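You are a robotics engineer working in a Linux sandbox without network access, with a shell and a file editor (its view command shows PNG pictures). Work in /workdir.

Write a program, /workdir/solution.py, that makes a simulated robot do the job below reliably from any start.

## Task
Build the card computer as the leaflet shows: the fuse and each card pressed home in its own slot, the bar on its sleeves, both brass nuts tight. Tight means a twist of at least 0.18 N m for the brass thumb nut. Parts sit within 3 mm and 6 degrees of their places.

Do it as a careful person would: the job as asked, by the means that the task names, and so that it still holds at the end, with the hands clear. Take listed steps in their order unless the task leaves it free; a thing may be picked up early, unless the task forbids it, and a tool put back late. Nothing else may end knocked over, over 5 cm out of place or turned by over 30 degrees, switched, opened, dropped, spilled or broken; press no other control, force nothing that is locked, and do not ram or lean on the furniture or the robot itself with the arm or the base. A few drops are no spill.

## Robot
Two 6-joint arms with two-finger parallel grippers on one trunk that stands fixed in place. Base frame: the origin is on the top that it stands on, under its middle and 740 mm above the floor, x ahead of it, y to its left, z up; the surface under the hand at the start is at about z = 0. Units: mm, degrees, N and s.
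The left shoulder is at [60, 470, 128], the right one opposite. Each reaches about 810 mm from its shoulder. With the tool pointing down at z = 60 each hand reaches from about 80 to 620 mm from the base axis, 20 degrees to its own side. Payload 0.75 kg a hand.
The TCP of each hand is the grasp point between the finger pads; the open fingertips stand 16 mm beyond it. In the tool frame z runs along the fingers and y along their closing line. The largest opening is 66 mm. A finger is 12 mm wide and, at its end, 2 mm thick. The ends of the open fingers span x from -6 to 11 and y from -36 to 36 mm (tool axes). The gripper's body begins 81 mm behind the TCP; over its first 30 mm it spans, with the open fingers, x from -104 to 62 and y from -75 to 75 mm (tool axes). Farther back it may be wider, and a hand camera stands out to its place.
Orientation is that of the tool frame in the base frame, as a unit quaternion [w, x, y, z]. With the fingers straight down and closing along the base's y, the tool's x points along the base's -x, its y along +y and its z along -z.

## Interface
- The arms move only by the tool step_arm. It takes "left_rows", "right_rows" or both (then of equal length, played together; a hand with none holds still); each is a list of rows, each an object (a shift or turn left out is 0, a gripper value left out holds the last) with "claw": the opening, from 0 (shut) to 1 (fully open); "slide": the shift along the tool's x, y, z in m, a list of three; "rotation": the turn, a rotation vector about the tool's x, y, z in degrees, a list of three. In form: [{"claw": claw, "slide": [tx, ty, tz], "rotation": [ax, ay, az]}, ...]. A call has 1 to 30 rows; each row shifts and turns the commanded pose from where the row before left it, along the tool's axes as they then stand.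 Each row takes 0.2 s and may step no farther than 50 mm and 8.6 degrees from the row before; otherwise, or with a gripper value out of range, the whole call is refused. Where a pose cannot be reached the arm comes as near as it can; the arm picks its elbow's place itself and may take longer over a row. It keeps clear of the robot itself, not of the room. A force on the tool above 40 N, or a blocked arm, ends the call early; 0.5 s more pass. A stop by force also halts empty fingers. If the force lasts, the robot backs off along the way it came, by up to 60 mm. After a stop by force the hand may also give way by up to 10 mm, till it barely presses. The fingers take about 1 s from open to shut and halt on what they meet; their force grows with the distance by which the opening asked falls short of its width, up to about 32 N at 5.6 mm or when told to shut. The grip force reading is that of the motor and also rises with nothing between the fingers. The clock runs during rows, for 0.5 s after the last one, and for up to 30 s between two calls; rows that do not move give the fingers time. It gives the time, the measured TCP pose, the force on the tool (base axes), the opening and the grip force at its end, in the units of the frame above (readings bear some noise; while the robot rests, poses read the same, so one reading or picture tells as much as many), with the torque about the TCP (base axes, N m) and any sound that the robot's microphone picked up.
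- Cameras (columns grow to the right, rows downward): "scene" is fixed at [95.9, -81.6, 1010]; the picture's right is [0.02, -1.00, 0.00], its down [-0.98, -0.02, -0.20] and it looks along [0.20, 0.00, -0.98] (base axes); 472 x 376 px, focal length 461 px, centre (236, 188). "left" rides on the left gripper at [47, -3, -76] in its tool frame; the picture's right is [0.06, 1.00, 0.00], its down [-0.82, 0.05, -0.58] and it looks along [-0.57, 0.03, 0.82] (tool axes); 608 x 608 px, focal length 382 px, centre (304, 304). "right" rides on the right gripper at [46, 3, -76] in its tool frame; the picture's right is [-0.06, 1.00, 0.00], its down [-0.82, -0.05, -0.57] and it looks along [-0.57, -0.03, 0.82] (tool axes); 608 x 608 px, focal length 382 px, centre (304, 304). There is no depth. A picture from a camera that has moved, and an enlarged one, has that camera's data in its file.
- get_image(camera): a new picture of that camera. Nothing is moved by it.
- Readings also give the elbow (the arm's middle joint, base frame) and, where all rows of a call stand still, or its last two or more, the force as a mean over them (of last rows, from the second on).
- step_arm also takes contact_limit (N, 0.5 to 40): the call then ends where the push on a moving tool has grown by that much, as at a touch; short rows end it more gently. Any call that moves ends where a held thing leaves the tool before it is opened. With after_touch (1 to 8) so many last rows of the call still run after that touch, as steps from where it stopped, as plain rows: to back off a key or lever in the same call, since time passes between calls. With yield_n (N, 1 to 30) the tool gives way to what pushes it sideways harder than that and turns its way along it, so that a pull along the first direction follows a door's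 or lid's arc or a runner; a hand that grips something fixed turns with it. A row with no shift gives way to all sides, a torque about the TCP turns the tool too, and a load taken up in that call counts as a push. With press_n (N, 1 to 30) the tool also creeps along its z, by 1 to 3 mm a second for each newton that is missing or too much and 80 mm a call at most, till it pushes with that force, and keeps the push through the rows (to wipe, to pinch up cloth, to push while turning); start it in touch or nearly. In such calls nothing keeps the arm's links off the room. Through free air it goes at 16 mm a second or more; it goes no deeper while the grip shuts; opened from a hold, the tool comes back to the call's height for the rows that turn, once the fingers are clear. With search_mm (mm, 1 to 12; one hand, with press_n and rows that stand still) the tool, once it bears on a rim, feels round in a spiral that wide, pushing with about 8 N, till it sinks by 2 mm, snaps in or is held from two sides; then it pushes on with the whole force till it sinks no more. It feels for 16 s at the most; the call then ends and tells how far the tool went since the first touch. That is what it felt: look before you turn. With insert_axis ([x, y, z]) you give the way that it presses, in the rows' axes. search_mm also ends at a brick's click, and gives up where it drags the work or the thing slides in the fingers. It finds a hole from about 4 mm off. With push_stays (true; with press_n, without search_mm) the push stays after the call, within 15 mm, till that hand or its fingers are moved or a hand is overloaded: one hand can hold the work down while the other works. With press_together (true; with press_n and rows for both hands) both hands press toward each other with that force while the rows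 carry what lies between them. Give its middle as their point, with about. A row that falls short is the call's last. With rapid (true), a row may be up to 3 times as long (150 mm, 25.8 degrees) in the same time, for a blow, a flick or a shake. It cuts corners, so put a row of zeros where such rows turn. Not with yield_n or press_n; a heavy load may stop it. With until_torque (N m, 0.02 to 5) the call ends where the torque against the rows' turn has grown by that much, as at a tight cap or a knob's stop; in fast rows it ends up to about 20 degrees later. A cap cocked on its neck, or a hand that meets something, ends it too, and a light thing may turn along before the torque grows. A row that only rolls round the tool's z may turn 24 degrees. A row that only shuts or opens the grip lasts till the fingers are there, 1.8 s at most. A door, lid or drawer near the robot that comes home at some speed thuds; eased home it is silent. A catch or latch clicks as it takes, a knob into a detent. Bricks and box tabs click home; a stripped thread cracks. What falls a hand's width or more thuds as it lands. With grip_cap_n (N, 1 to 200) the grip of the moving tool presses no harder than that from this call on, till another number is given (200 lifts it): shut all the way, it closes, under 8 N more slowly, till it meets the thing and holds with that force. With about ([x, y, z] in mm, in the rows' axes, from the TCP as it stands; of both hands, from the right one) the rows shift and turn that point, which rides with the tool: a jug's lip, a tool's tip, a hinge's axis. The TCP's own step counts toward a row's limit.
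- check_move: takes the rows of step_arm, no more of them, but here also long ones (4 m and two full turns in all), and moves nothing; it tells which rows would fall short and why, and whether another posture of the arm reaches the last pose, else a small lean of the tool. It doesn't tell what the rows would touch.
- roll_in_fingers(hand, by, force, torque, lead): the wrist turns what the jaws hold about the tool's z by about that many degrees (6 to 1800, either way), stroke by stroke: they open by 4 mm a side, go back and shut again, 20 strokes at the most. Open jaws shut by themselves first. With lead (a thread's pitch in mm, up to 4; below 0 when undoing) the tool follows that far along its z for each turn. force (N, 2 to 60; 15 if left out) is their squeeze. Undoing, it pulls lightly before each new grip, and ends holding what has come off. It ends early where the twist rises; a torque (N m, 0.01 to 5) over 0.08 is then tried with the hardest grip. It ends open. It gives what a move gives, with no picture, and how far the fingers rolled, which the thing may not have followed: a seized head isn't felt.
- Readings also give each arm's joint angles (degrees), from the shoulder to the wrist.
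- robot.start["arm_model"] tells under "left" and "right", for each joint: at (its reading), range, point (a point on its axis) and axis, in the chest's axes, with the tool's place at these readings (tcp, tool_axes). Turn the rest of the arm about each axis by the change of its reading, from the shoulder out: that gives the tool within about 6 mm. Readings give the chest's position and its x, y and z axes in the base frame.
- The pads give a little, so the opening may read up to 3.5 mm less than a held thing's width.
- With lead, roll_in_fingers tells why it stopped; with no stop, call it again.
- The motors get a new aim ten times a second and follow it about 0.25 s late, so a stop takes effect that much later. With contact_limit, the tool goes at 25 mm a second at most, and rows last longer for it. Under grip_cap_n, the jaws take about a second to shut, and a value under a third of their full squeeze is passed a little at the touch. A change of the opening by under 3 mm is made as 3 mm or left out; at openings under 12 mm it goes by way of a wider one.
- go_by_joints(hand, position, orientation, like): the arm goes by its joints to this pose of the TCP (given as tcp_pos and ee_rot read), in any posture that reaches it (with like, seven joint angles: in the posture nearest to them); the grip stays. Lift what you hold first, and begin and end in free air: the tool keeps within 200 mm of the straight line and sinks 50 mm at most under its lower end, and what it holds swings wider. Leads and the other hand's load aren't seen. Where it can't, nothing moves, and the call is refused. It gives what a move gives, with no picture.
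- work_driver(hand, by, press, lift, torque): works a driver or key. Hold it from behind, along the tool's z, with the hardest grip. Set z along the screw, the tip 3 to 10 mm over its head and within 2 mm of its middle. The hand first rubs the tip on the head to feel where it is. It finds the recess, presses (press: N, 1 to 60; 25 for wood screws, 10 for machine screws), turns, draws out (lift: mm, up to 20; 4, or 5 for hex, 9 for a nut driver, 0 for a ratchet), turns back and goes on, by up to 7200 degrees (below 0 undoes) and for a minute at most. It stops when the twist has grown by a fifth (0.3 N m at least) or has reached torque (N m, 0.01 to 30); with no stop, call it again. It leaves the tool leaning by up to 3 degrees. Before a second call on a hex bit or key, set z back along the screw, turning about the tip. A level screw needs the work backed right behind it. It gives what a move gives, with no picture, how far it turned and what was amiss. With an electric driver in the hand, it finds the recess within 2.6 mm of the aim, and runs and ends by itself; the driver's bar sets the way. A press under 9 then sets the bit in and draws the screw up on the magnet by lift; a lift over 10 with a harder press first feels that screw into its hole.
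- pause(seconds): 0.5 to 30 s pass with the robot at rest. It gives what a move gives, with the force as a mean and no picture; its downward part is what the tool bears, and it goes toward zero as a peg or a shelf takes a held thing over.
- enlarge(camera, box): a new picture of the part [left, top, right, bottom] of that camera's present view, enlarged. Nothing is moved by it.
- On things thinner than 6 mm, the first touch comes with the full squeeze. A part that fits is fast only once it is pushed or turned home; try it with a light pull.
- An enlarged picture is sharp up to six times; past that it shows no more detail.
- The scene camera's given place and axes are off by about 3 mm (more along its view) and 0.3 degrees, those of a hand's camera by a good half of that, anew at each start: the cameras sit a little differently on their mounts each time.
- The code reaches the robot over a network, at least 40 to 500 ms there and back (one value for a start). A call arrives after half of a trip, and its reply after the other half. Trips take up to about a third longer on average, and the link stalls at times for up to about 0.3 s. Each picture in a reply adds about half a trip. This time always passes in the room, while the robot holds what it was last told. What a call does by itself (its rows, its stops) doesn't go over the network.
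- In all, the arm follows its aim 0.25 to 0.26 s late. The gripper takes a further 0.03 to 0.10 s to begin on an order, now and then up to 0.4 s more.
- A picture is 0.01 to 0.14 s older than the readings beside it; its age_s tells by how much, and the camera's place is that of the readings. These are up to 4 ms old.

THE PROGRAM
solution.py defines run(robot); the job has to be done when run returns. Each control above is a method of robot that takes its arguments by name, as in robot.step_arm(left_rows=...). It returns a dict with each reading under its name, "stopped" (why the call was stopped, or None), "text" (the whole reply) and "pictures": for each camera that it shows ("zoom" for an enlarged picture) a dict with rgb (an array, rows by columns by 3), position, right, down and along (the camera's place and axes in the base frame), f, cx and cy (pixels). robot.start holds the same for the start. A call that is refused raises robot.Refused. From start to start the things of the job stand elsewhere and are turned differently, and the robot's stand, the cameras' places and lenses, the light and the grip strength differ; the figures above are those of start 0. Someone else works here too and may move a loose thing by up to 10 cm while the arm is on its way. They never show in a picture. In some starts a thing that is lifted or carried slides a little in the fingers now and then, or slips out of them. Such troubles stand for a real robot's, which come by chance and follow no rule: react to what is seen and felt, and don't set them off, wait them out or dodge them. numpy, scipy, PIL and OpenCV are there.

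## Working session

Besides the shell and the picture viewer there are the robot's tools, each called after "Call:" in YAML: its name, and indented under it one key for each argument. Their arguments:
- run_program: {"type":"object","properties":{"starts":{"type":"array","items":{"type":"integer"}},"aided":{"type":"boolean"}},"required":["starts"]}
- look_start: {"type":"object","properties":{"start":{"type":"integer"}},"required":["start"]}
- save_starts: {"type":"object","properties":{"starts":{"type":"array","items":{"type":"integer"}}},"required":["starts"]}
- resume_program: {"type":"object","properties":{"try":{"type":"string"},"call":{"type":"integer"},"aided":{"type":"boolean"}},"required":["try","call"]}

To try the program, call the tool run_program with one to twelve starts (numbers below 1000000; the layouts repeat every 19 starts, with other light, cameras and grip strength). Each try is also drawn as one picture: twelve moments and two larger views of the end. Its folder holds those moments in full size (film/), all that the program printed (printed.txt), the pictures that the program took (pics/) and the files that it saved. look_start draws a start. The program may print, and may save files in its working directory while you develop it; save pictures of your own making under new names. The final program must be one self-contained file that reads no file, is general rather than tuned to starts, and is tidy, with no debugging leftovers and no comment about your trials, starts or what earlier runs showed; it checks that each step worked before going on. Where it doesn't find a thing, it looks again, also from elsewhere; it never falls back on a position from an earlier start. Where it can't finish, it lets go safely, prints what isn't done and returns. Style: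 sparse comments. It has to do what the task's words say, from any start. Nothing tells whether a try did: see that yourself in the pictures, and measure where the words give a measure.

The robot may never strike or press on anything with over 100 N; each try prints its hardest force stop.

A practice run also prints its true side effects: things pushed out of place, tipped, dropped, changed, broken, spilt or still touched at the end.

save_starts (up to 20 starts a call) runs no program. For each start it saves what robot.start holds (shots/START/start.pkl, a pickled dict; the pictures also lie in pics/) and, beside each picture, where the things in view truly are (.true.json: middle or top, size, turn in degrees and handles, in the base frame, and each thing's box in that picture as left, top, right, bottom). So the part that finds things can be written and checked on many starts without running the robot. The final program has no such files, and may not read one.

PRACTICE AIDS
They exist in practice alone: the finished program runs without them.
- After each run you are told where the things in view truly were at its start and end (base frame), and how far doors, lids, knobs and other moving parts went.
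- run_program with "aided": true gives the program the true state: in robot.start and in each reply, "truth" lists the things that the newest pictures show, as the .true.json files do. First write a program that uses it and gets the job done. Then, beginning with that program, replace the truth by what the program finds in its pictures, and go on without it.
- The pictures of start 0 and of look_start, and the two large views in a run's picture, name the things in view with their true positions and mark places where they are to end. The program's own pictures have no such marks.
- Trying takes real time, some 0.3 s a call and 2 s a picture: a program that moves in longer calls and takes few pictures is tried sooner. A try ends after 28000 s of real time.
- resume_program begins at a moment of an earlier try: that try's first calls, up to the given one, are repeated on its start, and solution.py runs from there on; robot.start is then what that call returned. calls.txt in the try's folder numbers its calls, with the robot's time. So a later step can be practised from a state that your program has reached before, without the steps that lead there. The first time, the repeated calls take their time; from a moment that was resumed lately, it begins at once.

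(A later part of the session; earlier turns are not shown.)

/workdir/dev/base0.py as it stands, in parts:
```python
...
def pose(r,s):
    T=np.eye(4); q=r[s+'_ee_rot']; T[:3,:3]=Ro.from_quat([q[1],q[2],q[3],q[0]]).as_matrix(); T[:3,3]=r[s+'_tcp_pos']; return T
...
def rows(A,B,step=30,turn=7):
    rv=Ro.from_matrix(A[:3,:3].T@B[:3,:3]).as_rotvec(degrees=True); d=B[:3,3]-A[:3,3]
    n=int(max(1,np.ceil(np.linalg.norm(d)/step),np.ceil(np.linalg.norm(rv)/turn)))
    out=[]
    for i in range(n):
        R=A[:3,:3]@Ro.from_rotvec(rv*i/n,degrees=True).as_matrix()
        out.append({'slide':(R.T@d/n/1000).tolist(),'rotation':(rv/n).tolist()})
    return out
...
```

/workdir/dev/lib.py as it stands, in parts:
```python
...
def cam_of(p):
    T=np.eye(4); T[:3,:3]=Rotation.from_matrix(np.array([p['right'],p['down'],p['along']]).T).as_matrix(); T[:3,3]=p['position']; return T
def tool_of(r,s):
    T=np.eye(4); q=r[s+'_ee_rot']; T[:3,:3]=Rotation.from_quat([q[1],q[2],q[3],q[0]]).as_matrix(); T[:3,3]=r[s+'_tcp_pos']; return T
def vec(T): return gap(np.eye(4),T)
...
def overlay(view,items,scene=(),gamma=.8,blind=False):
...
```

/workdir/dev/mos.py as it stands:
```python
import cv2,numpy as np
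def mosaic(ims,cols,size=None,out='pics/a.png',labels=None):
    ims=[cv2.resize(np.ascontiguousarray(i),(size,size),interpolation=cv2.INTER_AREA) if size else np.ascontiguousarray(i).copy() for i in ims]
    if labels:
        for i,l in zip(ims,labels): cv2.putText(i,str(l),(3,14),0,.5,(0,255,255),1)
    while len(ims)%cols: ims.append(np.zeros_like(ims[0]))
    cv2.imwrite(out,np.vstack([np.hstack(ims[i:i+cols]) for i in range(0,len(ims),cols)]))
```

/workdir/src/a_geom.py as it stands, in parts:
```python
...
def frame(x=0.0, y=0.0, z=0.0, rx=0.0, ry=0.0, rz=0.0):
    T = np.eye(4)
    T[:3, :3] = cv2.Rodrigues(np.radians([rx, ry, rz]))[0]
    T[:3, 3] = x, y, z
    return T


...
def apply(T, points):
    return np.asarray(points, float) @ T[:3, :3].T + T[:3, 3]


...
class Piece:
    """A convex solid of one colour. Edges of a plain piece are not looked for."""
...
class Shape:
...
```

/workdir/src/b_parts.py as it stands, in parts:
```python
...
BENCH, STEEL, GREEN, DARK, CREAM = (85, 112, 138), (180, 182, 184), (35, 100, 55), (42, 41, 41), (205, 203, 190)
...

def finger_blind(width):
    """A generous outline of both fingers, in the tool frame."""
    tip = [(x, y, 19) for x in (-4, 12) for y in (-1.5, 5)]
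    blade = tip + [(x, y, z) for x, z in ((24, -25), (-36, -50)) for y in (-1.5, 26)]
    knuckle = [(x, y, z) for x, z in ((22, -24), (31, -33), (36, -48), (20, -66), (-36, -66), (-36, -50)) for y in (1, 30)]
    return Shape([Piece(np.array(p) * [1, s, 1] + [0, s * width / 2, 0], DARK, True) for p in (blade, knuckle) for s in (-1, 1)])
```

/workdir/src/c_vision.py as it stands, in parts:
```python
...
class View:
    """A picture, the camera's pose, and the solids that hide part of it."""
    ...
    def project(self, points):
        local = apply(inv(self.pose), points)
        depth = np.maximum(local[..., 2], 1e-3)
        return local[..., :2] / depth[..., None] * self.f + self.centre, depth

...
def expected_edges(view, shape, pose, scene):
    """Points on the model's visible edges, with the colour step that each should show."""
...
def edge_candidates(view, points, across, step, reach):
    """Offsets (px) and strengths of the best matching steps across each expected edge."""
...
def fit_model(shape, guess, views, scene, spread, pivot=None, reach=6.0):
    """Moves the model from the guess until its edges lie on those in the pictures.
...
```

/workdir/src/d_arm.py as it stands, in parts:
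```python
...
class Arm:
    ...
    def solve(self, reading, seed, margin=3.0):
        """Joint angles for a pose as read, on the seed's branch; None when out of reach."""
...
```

View /workdir/pics/a.png

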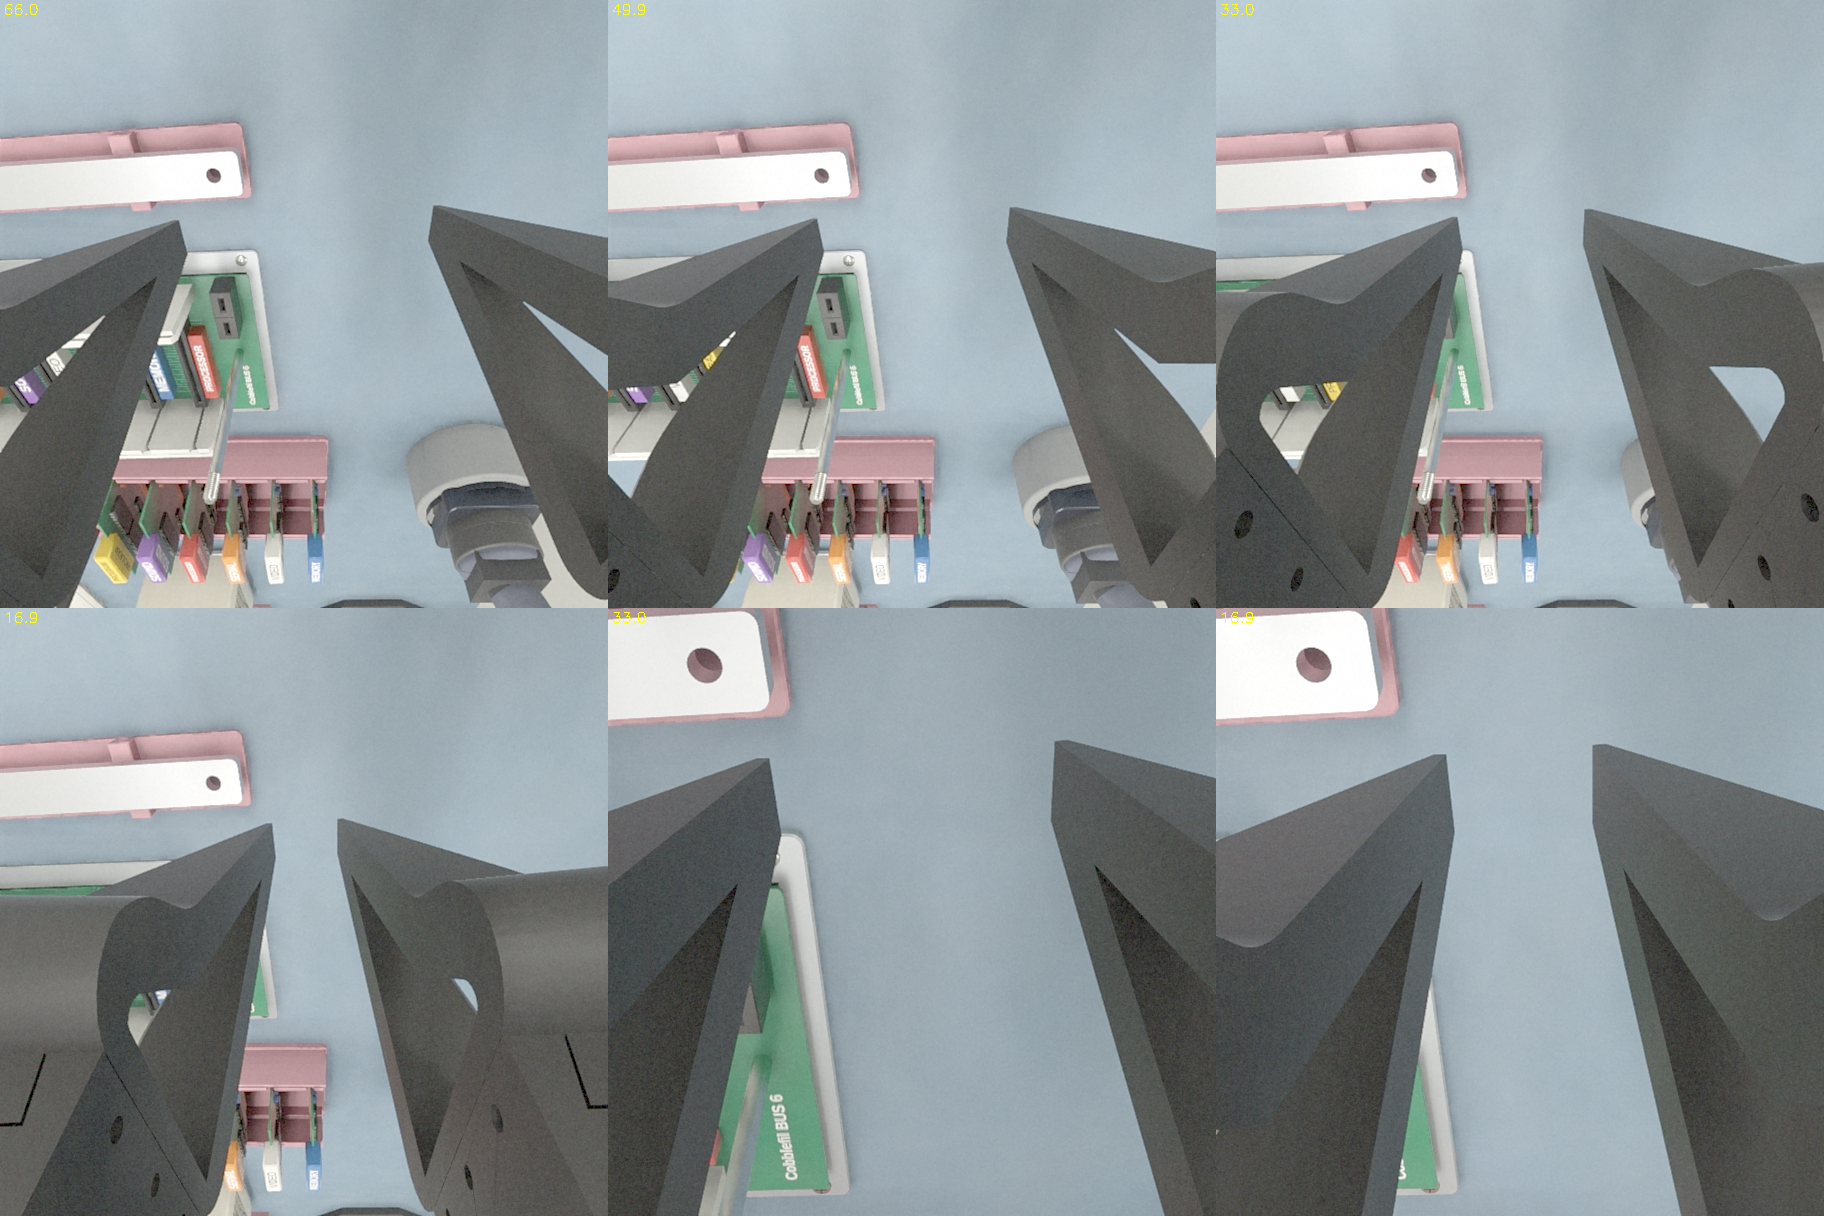

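```bash
cd /workdir/dev && cat > measure.py <<'E'
from lib import *
def measure(model,par,free,obs,unk,prior,sched,verbose=True):
    """obs: list of (view, fn(par,unk)->(shape,pose), scene, keys) ; unk: {key: 6-vector}; prior {key: sd}"""
    par=dict(par); unk={k:np.array(v,float) for k,v in unk.items()}; keys=list(unk); N=len(free)+6*len(keys)
    u0={k:np.zeros(6) for k in unk}; par0=dict(par)
    for R,fit in sched:
        A=np.zeros((N,N)); b=np.zeros(N); rs=[]; rows=[]; cache={}
        def shp(p,arg,tag):
            if (tag,arg) not in cache: cache[tag,arg]=model(type('o',(),p),arg)
            return cache[tag,arg]
        for view,arg,posefn,scene,ks in obs:
            sh=shp(par,arg,None); T=posefn(unk)
            e,al,P,ac,st=expected_edges(view,sh,T,scene)
            if len(e)<3: continue
            fo,s=edge_candidates(view,P,ac,st,R); px,d=view.project(P); sc=d/view.f
            J=np.zeros((len(e),N)); loc=apply(inv(T),P)
            f=lambda Q:((view.project(Q)[0]-px)*ac).sum(1)*sc/.01
            if fit:
              for i,k in enumerate(free):
                E2=shp({**par,k:par[k]+.01},arg,k).edges[:,:2].reshape(-1,3); E=sh.edges[:,:2].reshape(-1,3)
                D=(E2[norm(E[:,None]-E2[None],axis=2).argmin(1)]-E).reshape(-1,2,3); D[norm(D,axis=2)>.2]=0
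                J[:,i]=f(apply(T,loc+D[e,0]*(1-al[:,None])+D[e,1]*al[:,None]))
            for k in ks:
                for j in range(6): J[:,len(free)+6*keys.index(k)+j]=f(apply(posefn({**unk,k:unk[k]+.01*np.eye(6)[j]}),loc))
            rows.append((J,fo*sc[:,None],s,1/((.6*sc)**2+.1**2*np.bincount(e)[e]),sc))
        J,fo,s,w,sc=(np.concatenate(c) for c in zip(*rows)); dx=np.zeros(N)
        pr=np.r_[np.full(len(free),1/9),np.concatenate([1/np.square(np.array(prior[k],float)) for k in keys]) if keys else []]; x=np.r_[[par[k]-par0[k] for k in free],np.concatenate([unk[k] for k in keys]) if keys else []]
        for bl in np.geomspace(R/2,R/5,6):
            sh=s*np.exp(-.5*((fo-(J@dx)[:,None])/np.maximum(bl,.8*sc)[:,None])**2); sh/=sh.sum(1,keepdims=True)+.08
            H=J.T@(J*(sh.sum(1)*w)[:,None])+np.diag(pr); dx=np.linalg.solve(H,J.T@((sh*fo).sum(1)*w)-pr*x)
        for i,k in enumerate(free): par[k]+=dx[i]
        for i,k in enumerate(keys): unk[k]=unk[k]+dx[len(free)+6*i:len(free)+6*i+6]
        r=np.where(s>.15,np.abs(fo-(J@dx)[:,None]),9).min(1)
        if verbose: print(R,len(r),'med',np.median(r).round(3),'in',(r<np.maximum(.4,1.3*sc)).mean().round(2))
    sd=np.sqrt(np.diag(inv(H)))
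    print(' '.join(f'{k}={par[k]:.2f}({sd[i]:.2f})' for i,k in enumerate(free)))
    return par,unk
E
cat > m_finger.py <<'E'
from measure import *
def model(q,w):
    def pts(s):
        inner=lambda z:w/2+q.y0+q.tap*(16-z)/50
        outer=lambda z,x:inner(z)+q.t0+q.t1*(16-z)/50
        o=[(q.xa,q.zt),(q.xb,q.zt),(q.xc,-40),(q.xd,-20)]
        return [(x,s*y,z) for x,z in o for y in (inner(z),outer(z,x))]
    return Shape([Piece(pts(s),DARK) for s in(-1,1)])
par=dict(xa=-1,xb=8.5,zt=16,xc=-30.5,xd=21,y0=0,tap=1,t0=2,t1=18)
obs=[];unk={};prior={}
def add(p,side,w,tool,key):
    M=inv(tool)@cam_of(p); v=View(p,M); unk[key]=np.zeros(6); prior[key]=[1.5,1.5,1.5,.15,.15,.15]
    obs.append((v,round(w,1),lambda u,M=M,key=key:M@frame(*u[key])@inv(M),[],[key]))
for i in range(0,38):
    d=pickle.load(open(f'../shots/{i}/start.pkl','rb'))
    for s in('left','right'): add(d['pictures'][s],s,66.0,tool_of(d,s),f'{i}{s}')
L=pickle.load(open('../runs/006_start1/log.pkl','rb'))['log']
for p in L[:8]: add(p,'right',p['r']['right_gripper_width'],tool_of(p['r'],'right'),'1right')
par,unk=measure(model,par,list(par),obs,unk,prior,[(5,0),(4,1),(3,1),(2,1),(1.5,1),(1,1),(.7,1),(.7,1)])
U=np.array(list(unk.values())); print(U[::2].mean(0),U[1::2].mean(0),U.std(0)); print(unk['1right'])
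print(np.std([vec(o[0].pose) for o in obs[1:76:2]],0),np.mean([vec(o[0].pose) for o in obs[1:76:2]],0))
mosaic([overlay(o[0],[(model(type('o',(),par),o[1]),o[2](unk))],gamma=.6) for o in (obs[0],obs[7],obs[-8],obs[-4],obs[-3],obs[-1])],3,out='../pics/a.png')
E
time python3 m_finger.py
```

```text
5 22398 med 1.469 in 0.17
4 23694 med 1.188 in 0.21
3 25155 med 1.534 in 0.2
2 24910 med 1.271 in 0.24
1.5 25172 med 1.353 in 0.26
1 25166 med 9.0 in 0.27
0.7 25039 med 9.0 in 0.27
0.7 24967 med 9.0 in 0.27
xa=12.17(0.20) xb=17.60(0.18) zt=-5.73(0.12) xc=-32.13(0.31) xd=18.74(0.18) y0=-13.17(0.15) tap=14.40(0.21) t0=-17.15(0.26) t1=36.87(0.32)
[-0.53 -0.17 -0.66 -0.01 -0.02  0.03] [ 0.61  0.17  0.32 -0.    0.02 -0.05] [1.29 1.44 2.13 0.03 0.04 0.15]
[ 1.29 -1.51 -0.19 -0.11  0.08  0.1 ]
[0.45 0.52 0.15 0.07 0.09 0.07] [ 46.48   2.72 -76.22 -26.86 -28.52  90.22]
real	0m10.506s
user	0m15.494s
sys	0m1.270s
```

View /workdir/pics/a.png

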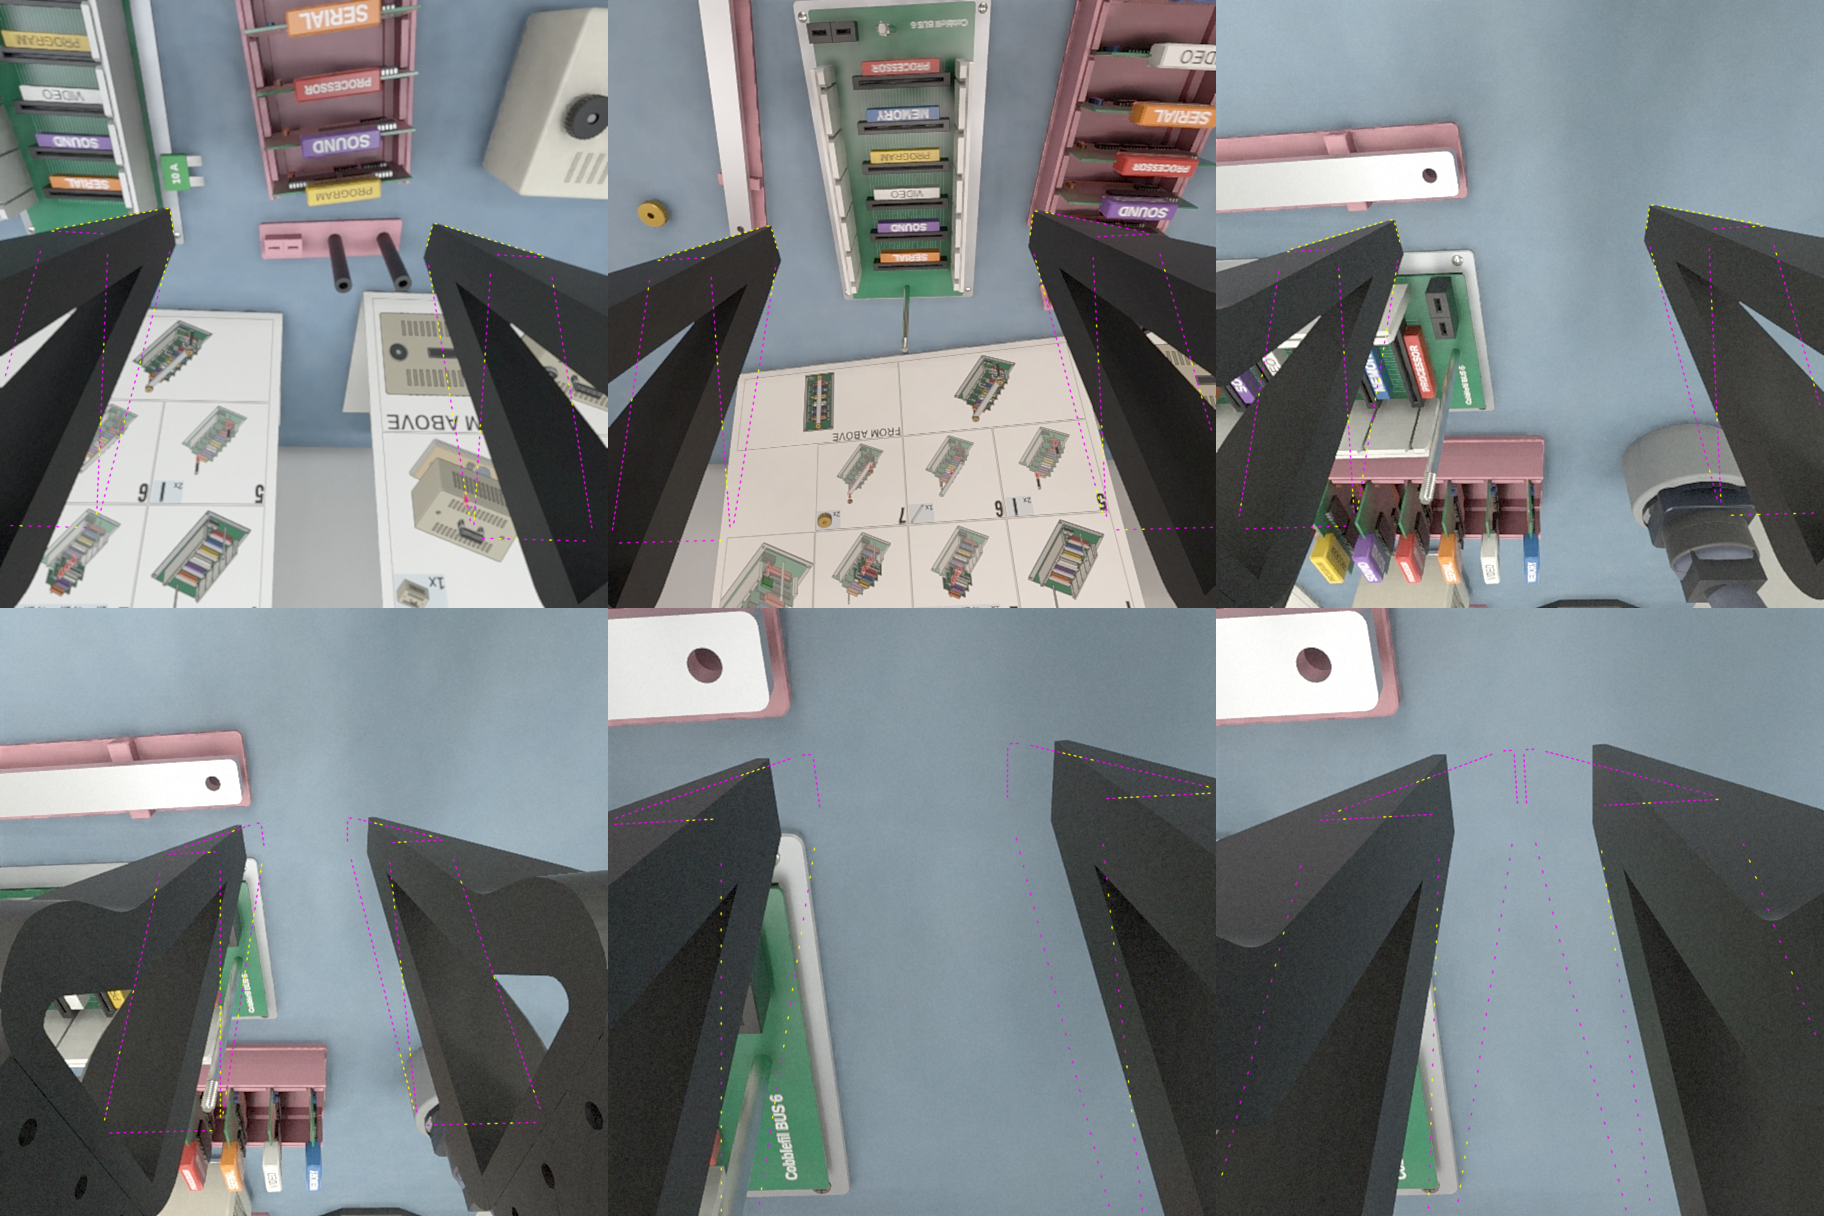

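```bash
cd /workdir/dev && python3 - <<'E'
s=open('m_finger.py').read()
s=s.replace("""    return Shape([Piece(pts(s),DARK) for s in(-1,1)])""","""    sh=Shape([Piece(pts(s),DARK,True) for s in(-1,1)])
    E=[]
    for s in (-1,1):
        p=np.array(pts(s))
        for a,b in ((0,2),(0,4),(3,7)): E.append([p[a],p[b],[0,0,-1],[0,0,1]])
    sh.edges=np.array(E,float); sh.edges[:,2]=[.6,0,-.8]; sh.edges[:,3]=[-.6,0,.8]
    return sh""").replace("tap=1,","tap=3,").replace("xc=-30.5","xc=-30.5").replace("[(5,0),(4,1),","[(3,1),")
s=s.replace("measure(model,par,list(par),","measure(model,par,[k for k in par if k not in('xd',)],")
open('m_finger.py','w').write(s)
E
python3 m_finger.py
```

```text
3 8551 med 0.861 in 0.31
3 9044 med 0.415 in 0.49
2 8743 med 0.081 in 0.89
1.5 8216 med 0.055 in 0.92
1 8207 med 0.05 in 0.92
0.7 7994 med 0.047 in 0.93
0.7 7919 med 0.046 in 0.93
xa=0.39(0.15) xb=9.06(0.18) zt=17.43(0.24) xc=-19.91(0.32) y0=0.17(0.08) tap=4.81(0.16) t0=6.28(0.34) t1=-5.12(0.89)
[-0.17  1.65  0.6  -0.02 -0.03  0.05] [ 0.12  2.22  0.56 -0.03  0.03 -0.06] [1.25 1.87 2.73 0.04 0.05 0.11]
[ 0.95  0.05  1.27 -0.13 -0.    0.07]
[0.45 0.52 0.15 0.07 0.09 0.07] [ 46.48   2.72 -76.22 -26.86 -28.52  90.22]
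```

View /workdir/pics/a.png

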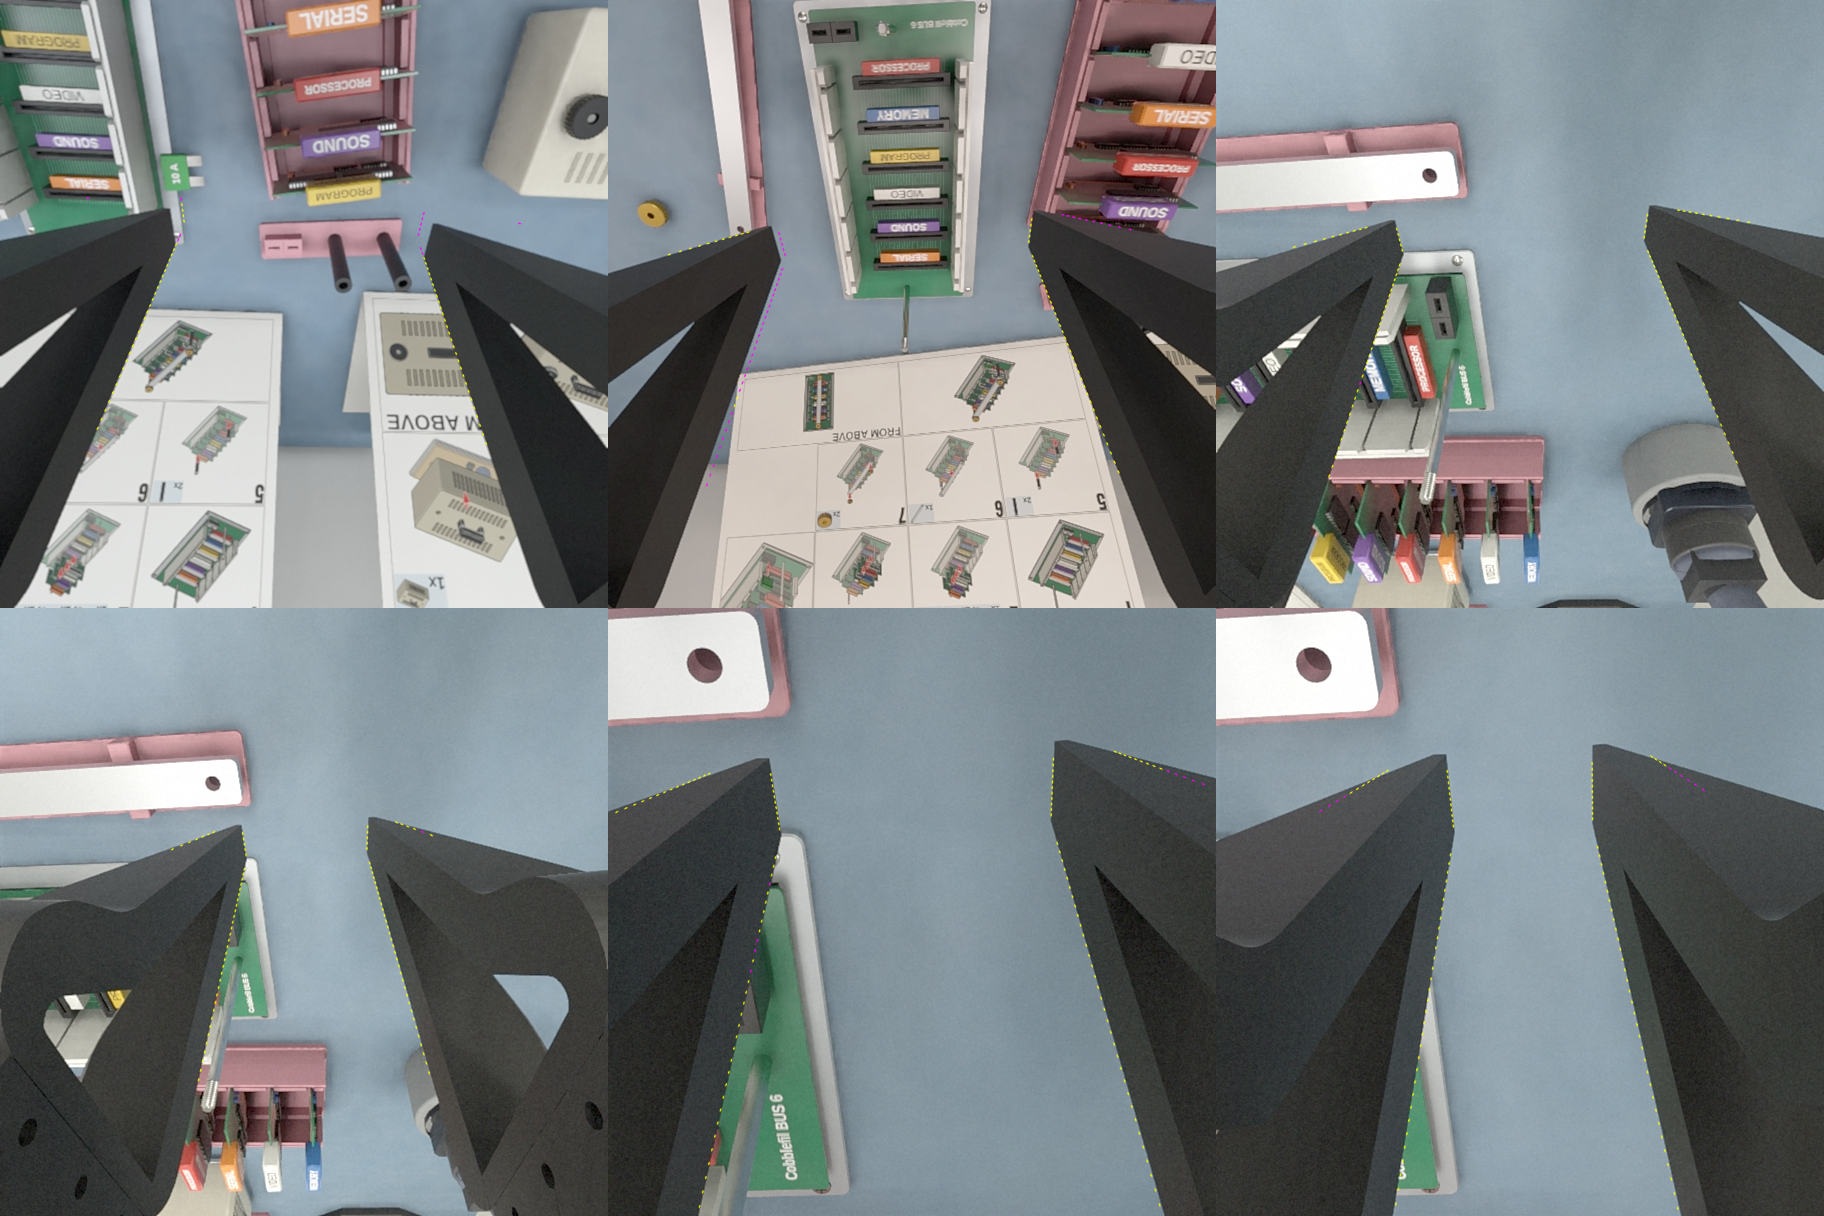

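```bash
cd /workdir/dev && sed -i "s/^par=dict.*/par=dict(xa=0.4,xb=9,zt=17,xc=-20,xd=19,y0=0.1,tap=4.8,t0=1.6,t1=14)/; s/\[k for k in par if k not in('xd',)\]/list(par)/; s/\[(3,1),(3,1)/[(6,0),(5,0),(4,0),(3,1),(3,1),(2,1)/" m_finger.py && python3 m_finger.py
```

```text
6 9321 med 0.145 in 0.79
5 9364 med 0.117 in 0.83
4 9375 med 0.108 in 0.83
3 9385 med 0.041 in 0.98
3 9205 med 0.038 in 0.98
2 9216 med 0.033 in 0.98
2 9239 med 0.033 in 0.98
1.5 9233 med 0.031 in 0.98
1 9258 med 0.03 in 0.97
0.7 9281 med 0.03 in 0.97
0.7 9276 med 0.03 in 0.97
xa=-1.60(0.20) xb=7.56(0.27) zt=15.74(0.24) xc=-21.74(0.34) xd=15.05(0.28) y0=-0.01(0.08) tap=5.02(0.16) t0=4.54(0.77) t1=15.23(1.65)
[-0.13  0.16 -0.4   0.   -0.03  0.01] [ 0.02 -0.11  0.43  0.    0.02 -0.01] [1.33 1.27 2.04 0.03 0.04 0.09]
[ 0.94 -2.36  1.46 -0.07 -0.06  0.11]
[0.45 0.52 0.15 0.07 0.09 0.07] [ 46.48   2.72 -76.22 -26.86 -28.52  90.22]
```

View /workdir/pics/a.png

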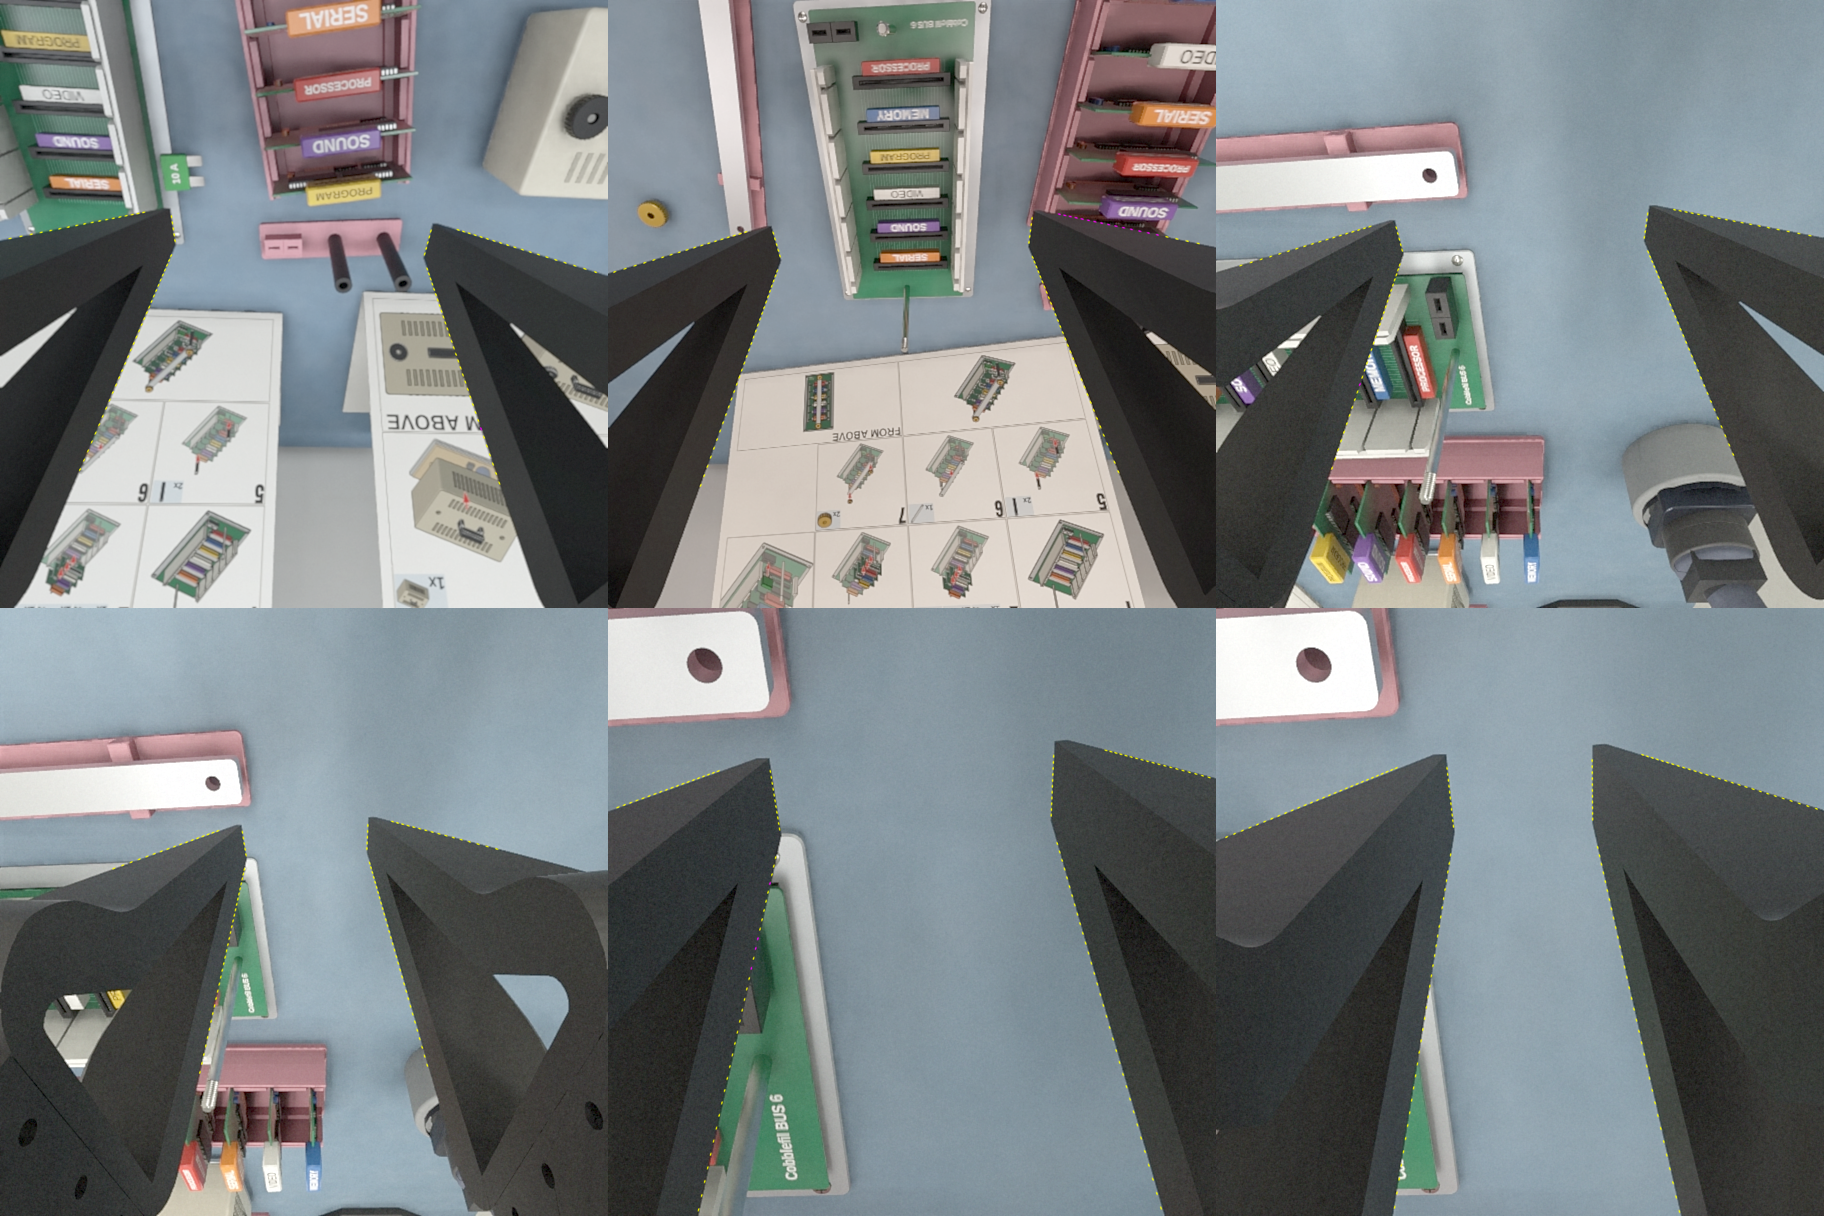

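```bash
cd /workdir && python3 - <<'E'
s=open('src/b_parts.py').read()
i=s.index('def finger_blind')
s=s[:i]+'''def both_fingers(points, width):
    return [np.array(points) * [1, s, 1] + [0, s * width / 2, 0] for s in (-1, 1)]


def finger_outline(width):
    """The fingers as their own camera sees them, with only their three sharp outlines as edges."""
    corners = [(-1.6, 0, 15.75), (7.55, 0, 15.75), (-21.75, 5.6, -40), (7.55, 4.65, 15.75), (15.05, 19.1, -20),
               (15.05, 3.6, -20), (-21.75, 27, -40), (-1.6, 4.65, 15.75)]
    fingers = both_fingers(corners, width)
    shape = Shape([Piece(p, DARK, True) for p in fingers])
    shape.edges = np.array([[p[a], p[b], (0.6, 0, -0.8), (-0.6, 0, 0.8)] for p in fingers for a, b in ((0, 1), (0, 2), (3, 4))])
    return shape


def finger_blind(width):
    """A generous hull of both fingers."""
    blade = [(x, y, 17) for x in (-2.5, 9) for y in (-0.8, 5)] + [(17, 3, -20), (17, 22, -20), (-30, 6, -60), (-30, 36, -60)]
    knuckle = [(x, y, z) for x, z in ((17, -20), (25, -28), (29, -42), (20, -66), (-30, -66)) for y in (5, 40)]
    return Shape([Piece(p, DARK, True) for part in (blade, knuckle) for p in both_fingers(part, width)])
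'''
open('src/b_parts.py','w').write(s)
E
cd dev && cat > t3.py <<'E'
from lib import *
L=pickle.load(open('../runs/006_start1/log.pkl','rb'))['log']
ims=[]
for p in L[0:10:2]+[L[7]]:
    s='right';M=inv(tool_of(p['r'],s))@cam_of(p); w=p['r']['right_gripper_width']
    f=fit_model(finger_outline(w),np.eye(4),[View(p,M)],[],[2,2,3,.15,.15,.15],pivot=M,reach=5); print(w,vec(inv(M)@f.pose@M),f.score,f.count)
    M2=inv(f.pose)@M
    ims.append(overlay(View(p,M2,[(finger_blind(w),inv(M2))]),[],gamma=.5,blind=True))
mosaic(ims,3,500,out='../pics/a.png')
for i in range(38):
    d=pickle.load(open(f'../shots/{i}/start.pkl','rb'))
    for s in('left','right'):
        p=d['pictures'][s];M=inv(tool_of(d,s))@cam_of(p)
        f=fit_model(finger_outline(d[s+'_gripper_width']),np.eye(4),[View(p,M)],[],[2,2,3,.15,.15,.15],pivot=M,reach=5)
        if f.score<.9: print(i,s,vec(inv(M)@f.pose@M),f.score)
print(p['position'],p['right'],p['down'],d['right_ee_rot'],d.keys())
E
python3 t3.py
```

```text
66.0 [ 0.86 -2.29  1.35  0.02  0.02  0.09] 0.9907407407407407 108
49.9 [ 0.53 -2.11  1.09  0.01  0.01  0.05] 0.963302752293578 109
33.0 [ 0.9  -2.13  1.15  0.    0.01  0.01] 1.0 107
16.9 [ 0.84 -1.92  0.33 -0.    0.02  0.02] 1.0 105
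0.0 [ 0.32 -0.78 -1.31 -0.    0.03  0.02] 0.9759036144578314 83
16.9 [ 0.86 -2.1   1.03  0.    0.02  0.02] 1.0 147
3 right [-3.12 -0.29 -1.5  -0.01 -0.03  0.01] 0.8660714285714286
[ 257.  -182.1  337. ] [ 0.06  1.   -0.01] [ 0.82 -0.04  0.57] [-0.004, -0.001, 1.0, -0.004] dict_keys(['stopped', 'text', 'time', 'left_tcp_pos', 'left_ee_rot', 'left_wrist_force', 'left_wrist_torque', 'left_gripper_width', 'left_finger_force', 'left_joint angles', 'left_elbow', 'right_tcp_pos', 'right_ee_rot', 'right_wrist_force', 'right_wrist_torque', 'right_gripper_width', 'right_finger_force', 'right_joint angles', 'right_elbow', 'chest position', 'chest axes', 'pictures', 'arm_model'])
```

View /workdir/pics/a.png

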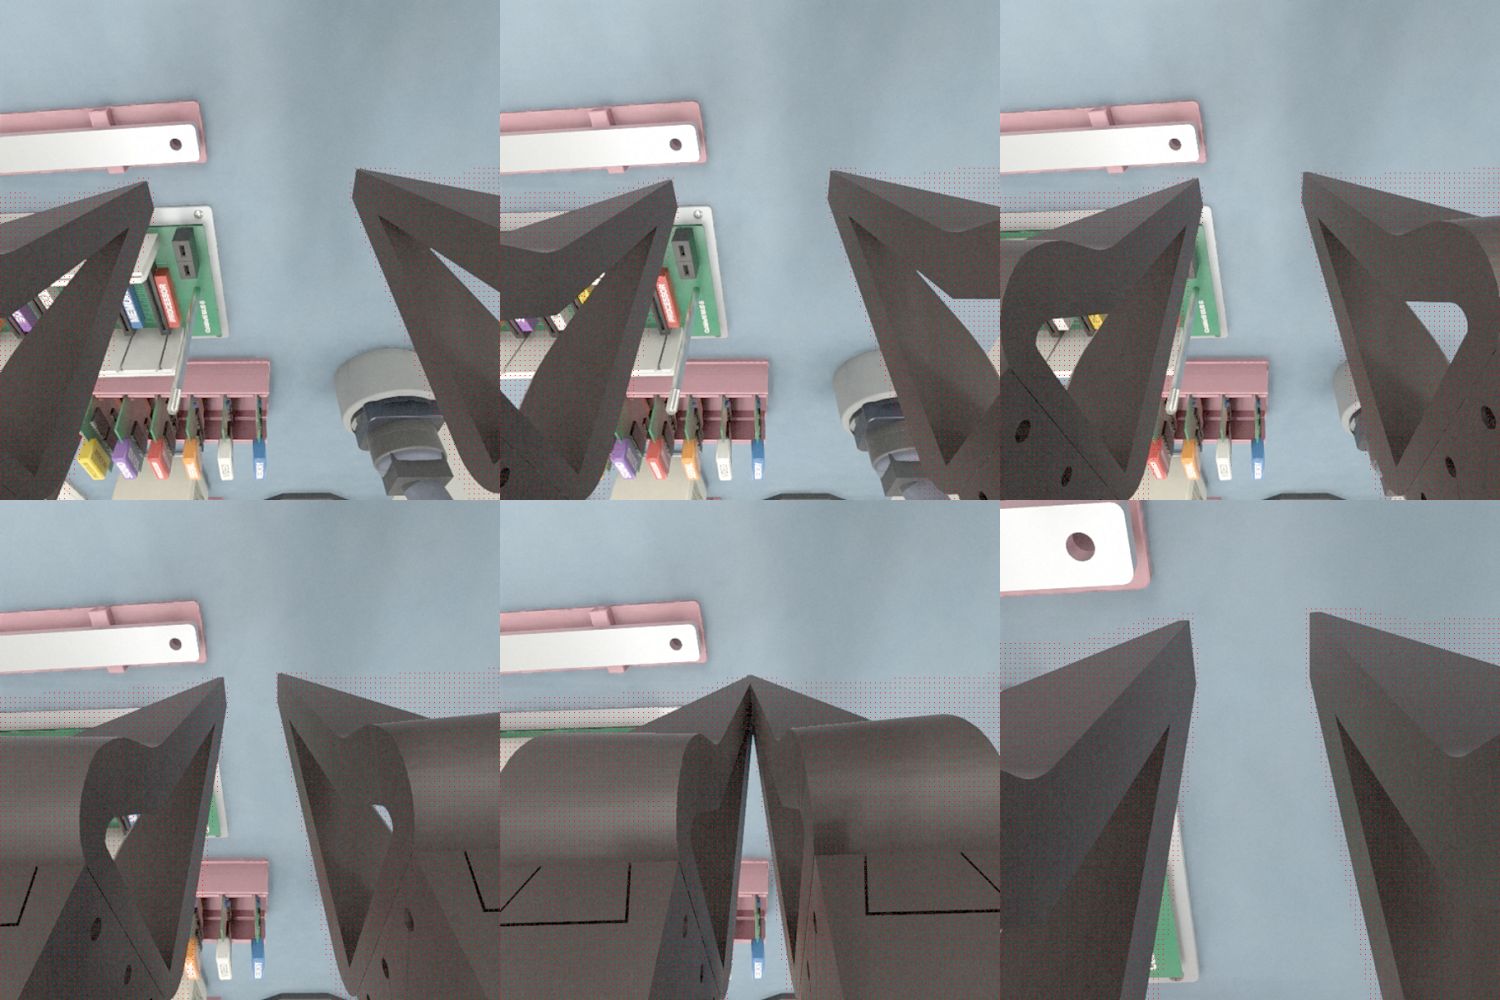

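```bash
cd /workdir && python3 - <<'E'
import pickle,numpy as np
np.set_printoptions(precision=3,suppress=True,linewidth=170)
d=pickle.load(open('shots/1/start.pkl','rb'))
for s in ('right','left'):
    m=d['arm_model'][s]
    for k in m: print(k,np.array(m[k]).tolist())
print(d['text'][:1500])
print({k:(v if k!='rgb' else v.shape) for k,v in d['pictures']['right'].items()})
E
cat dev/t1.py
```

```text
at [38.2, -1.71, 0.0, 80.22, -0.07, 102.0, 38.02]
range [[-175.0, 175.0], [-104.0, 70.0], [0.0, 0.0], [2.0, 178.0], [-175.0, 175.0], [-105.0, 126.0], [-175.0, 175.0]]
point [[60.0, -470.0, -48.0], [60.0, -470.0, 0.0], [60.0, -470.0, 0.0], [99.7, -438.7, 301.7], [253.7, -317.5, 341.5], [330.8, -256.9, 361.5], [330.1, -257.6, 256.7]]
axis [[0.0, 0.0, 1.0], [-0.6184, 0.7859, 0.0], [0.0, 0.0, 0.0], [-0.6184, 0.7859, 0.0], [0.7701, 0.606, 0.1993], [-0.6182, 0.786, -0.0012], [-0.0061, -0.0064, -1.0]]
slides [False, False, False, False, False, False, False]
tcp [329.6, -258.2, 161.7]
tool_axes [[-1.0, -0.0021, 0.0053], [-0.0021, 1.0, -0.0064], [-0.0053, -0.0064, -1.0]]
at [0.13, -3.01, 0.0, 82.49, -0.14, 101.02, 0.11]
range [[-175.0, 175.0], [-104.0, 70.0], [0.0, 0.0], [2.0, 178.0], [-175.0, 175.0], [-105.0, 126.0], [-175.0, 175.0]]
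point [[60.0, 470.0, -48.0], [60.0, 470.0, 0.0], [60.0, 470.0, 0.0], [103.7, 469.9, 302.7], [300.4, 469.4, 339.2], [398.7, 469.2, 357.5], [397.8, 469.5, 252.8]]
axis [[0.0, 0.0, -1.0], [0.0023, 1.0, 0.0], [0.0, 0.0, 0.0], [0.0023, 1.0, 0.0], [-0.9832, 0.0023, -0.1825], [0.0018, 1.0, 0.0024], [0.0088, -0.0025, 1.0]]
slides [False, False, False, False, False, False, False]
tcp [397.0, 469.7, 157.8]
tool_axes [[-1.0, -0.0009, 0.008], [-0.0009, 1.0, 0.0025], [-0.008, 0.0025, -1.0]]
time: 0.0
left_tcp_pos: [396.9, 469.7, 285.6]
left_ee_rot: [-0.004, -0.001, 1.0, 0.001]
left_wrist_force: [0.1, 0.7, -0.1]
left_wrist_torque: [0.0, 0.02, 0.0]
left_gripper_width: 66.0
left_finger_force: 0.1
left_joint angles: [0.1, -3.0, 0.0, 82.5, -0.1, 101.0, 0.1]
left_elbow: [104.1, 470.1, 430.9]
right_tcp_pos: [329.6, -258.3, 289.7]
right_ee_rot: [-0.003, -0.001, 1.0, -0.004]
right_wrist_force: [-0.2, 0.0, 0.0]
right_wrist_torque: [0.01, 0.03, 0.01]
right_gripper_width: 66.0
right_finger_force: 0.0
right_joint angles: [38.2, -1.7, 0.0, 80.2, -0.1, 102.0, 38.0]
right_elbow: [99.8, -438.9, 429.9]
chest position: [-0.1, -0.2, 127.8]
chest axes: [[1.0, 0.0, 0.0], [0.0, 1.0, 0.0], [0.0, 0.0, 1.0]]
{'position': array([ 283.4, -255.7,  366.1]), 'right': array([ 0.058,  0.998, -0.005]), 'down': array([ 0.82 , -0.045,  0.571]), 'along': array([ 0.57 , -0.037, -0.821]), 'f': 381.9, 'cx': 304.0, 'cy': 304.0, 'age_s': 0.044, 'rgb': (608, 608, 3)}
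from lib import *
L=pickle.load(open('runs/006_start1/log.pkl','rb'))['log']
mosaic([overlay(logview(L[i]),[],blind=True,gamma=.6) for i in (0,4,8)],3,500)
board=Shape(board_pieces())
for st in (15,7,4):
    D=pickle.load(open(f'runs/007_start{st}/log.pkl','rb')); L=D['log']; W=frame(-L[0]['board'][0],-L[0]['board'][1],0); out=[]
    last={}
    for p in L:
        if p['tag']!='cal': continue
        v=logview(p,W); t=time.time()
        g=last.get(p['cam'],np.eye(4))
        f=fit_model(board,g,[v],[],[15,15,10,3,3,3],reach=20)
        f=fit_model(board,f.pose,[v],[],[15,15,10,3,3,3],reach=6)
        if f.score>.6: last[p['cam']]=f.pose
        out.append((p['cam'],p['r'],cam_of(p),W,f.pose,f.score,f.information))
        if st==15: print(p['cam'][0],vec(f.pose),round(f.score,2),f.count,round(time.time()-t,2))
    print(st,np.array([o[5] for o in out]))
    pickle.dump((out,D['arm_model']),open(f'dev/cal{st}.pkl','wb'))
```

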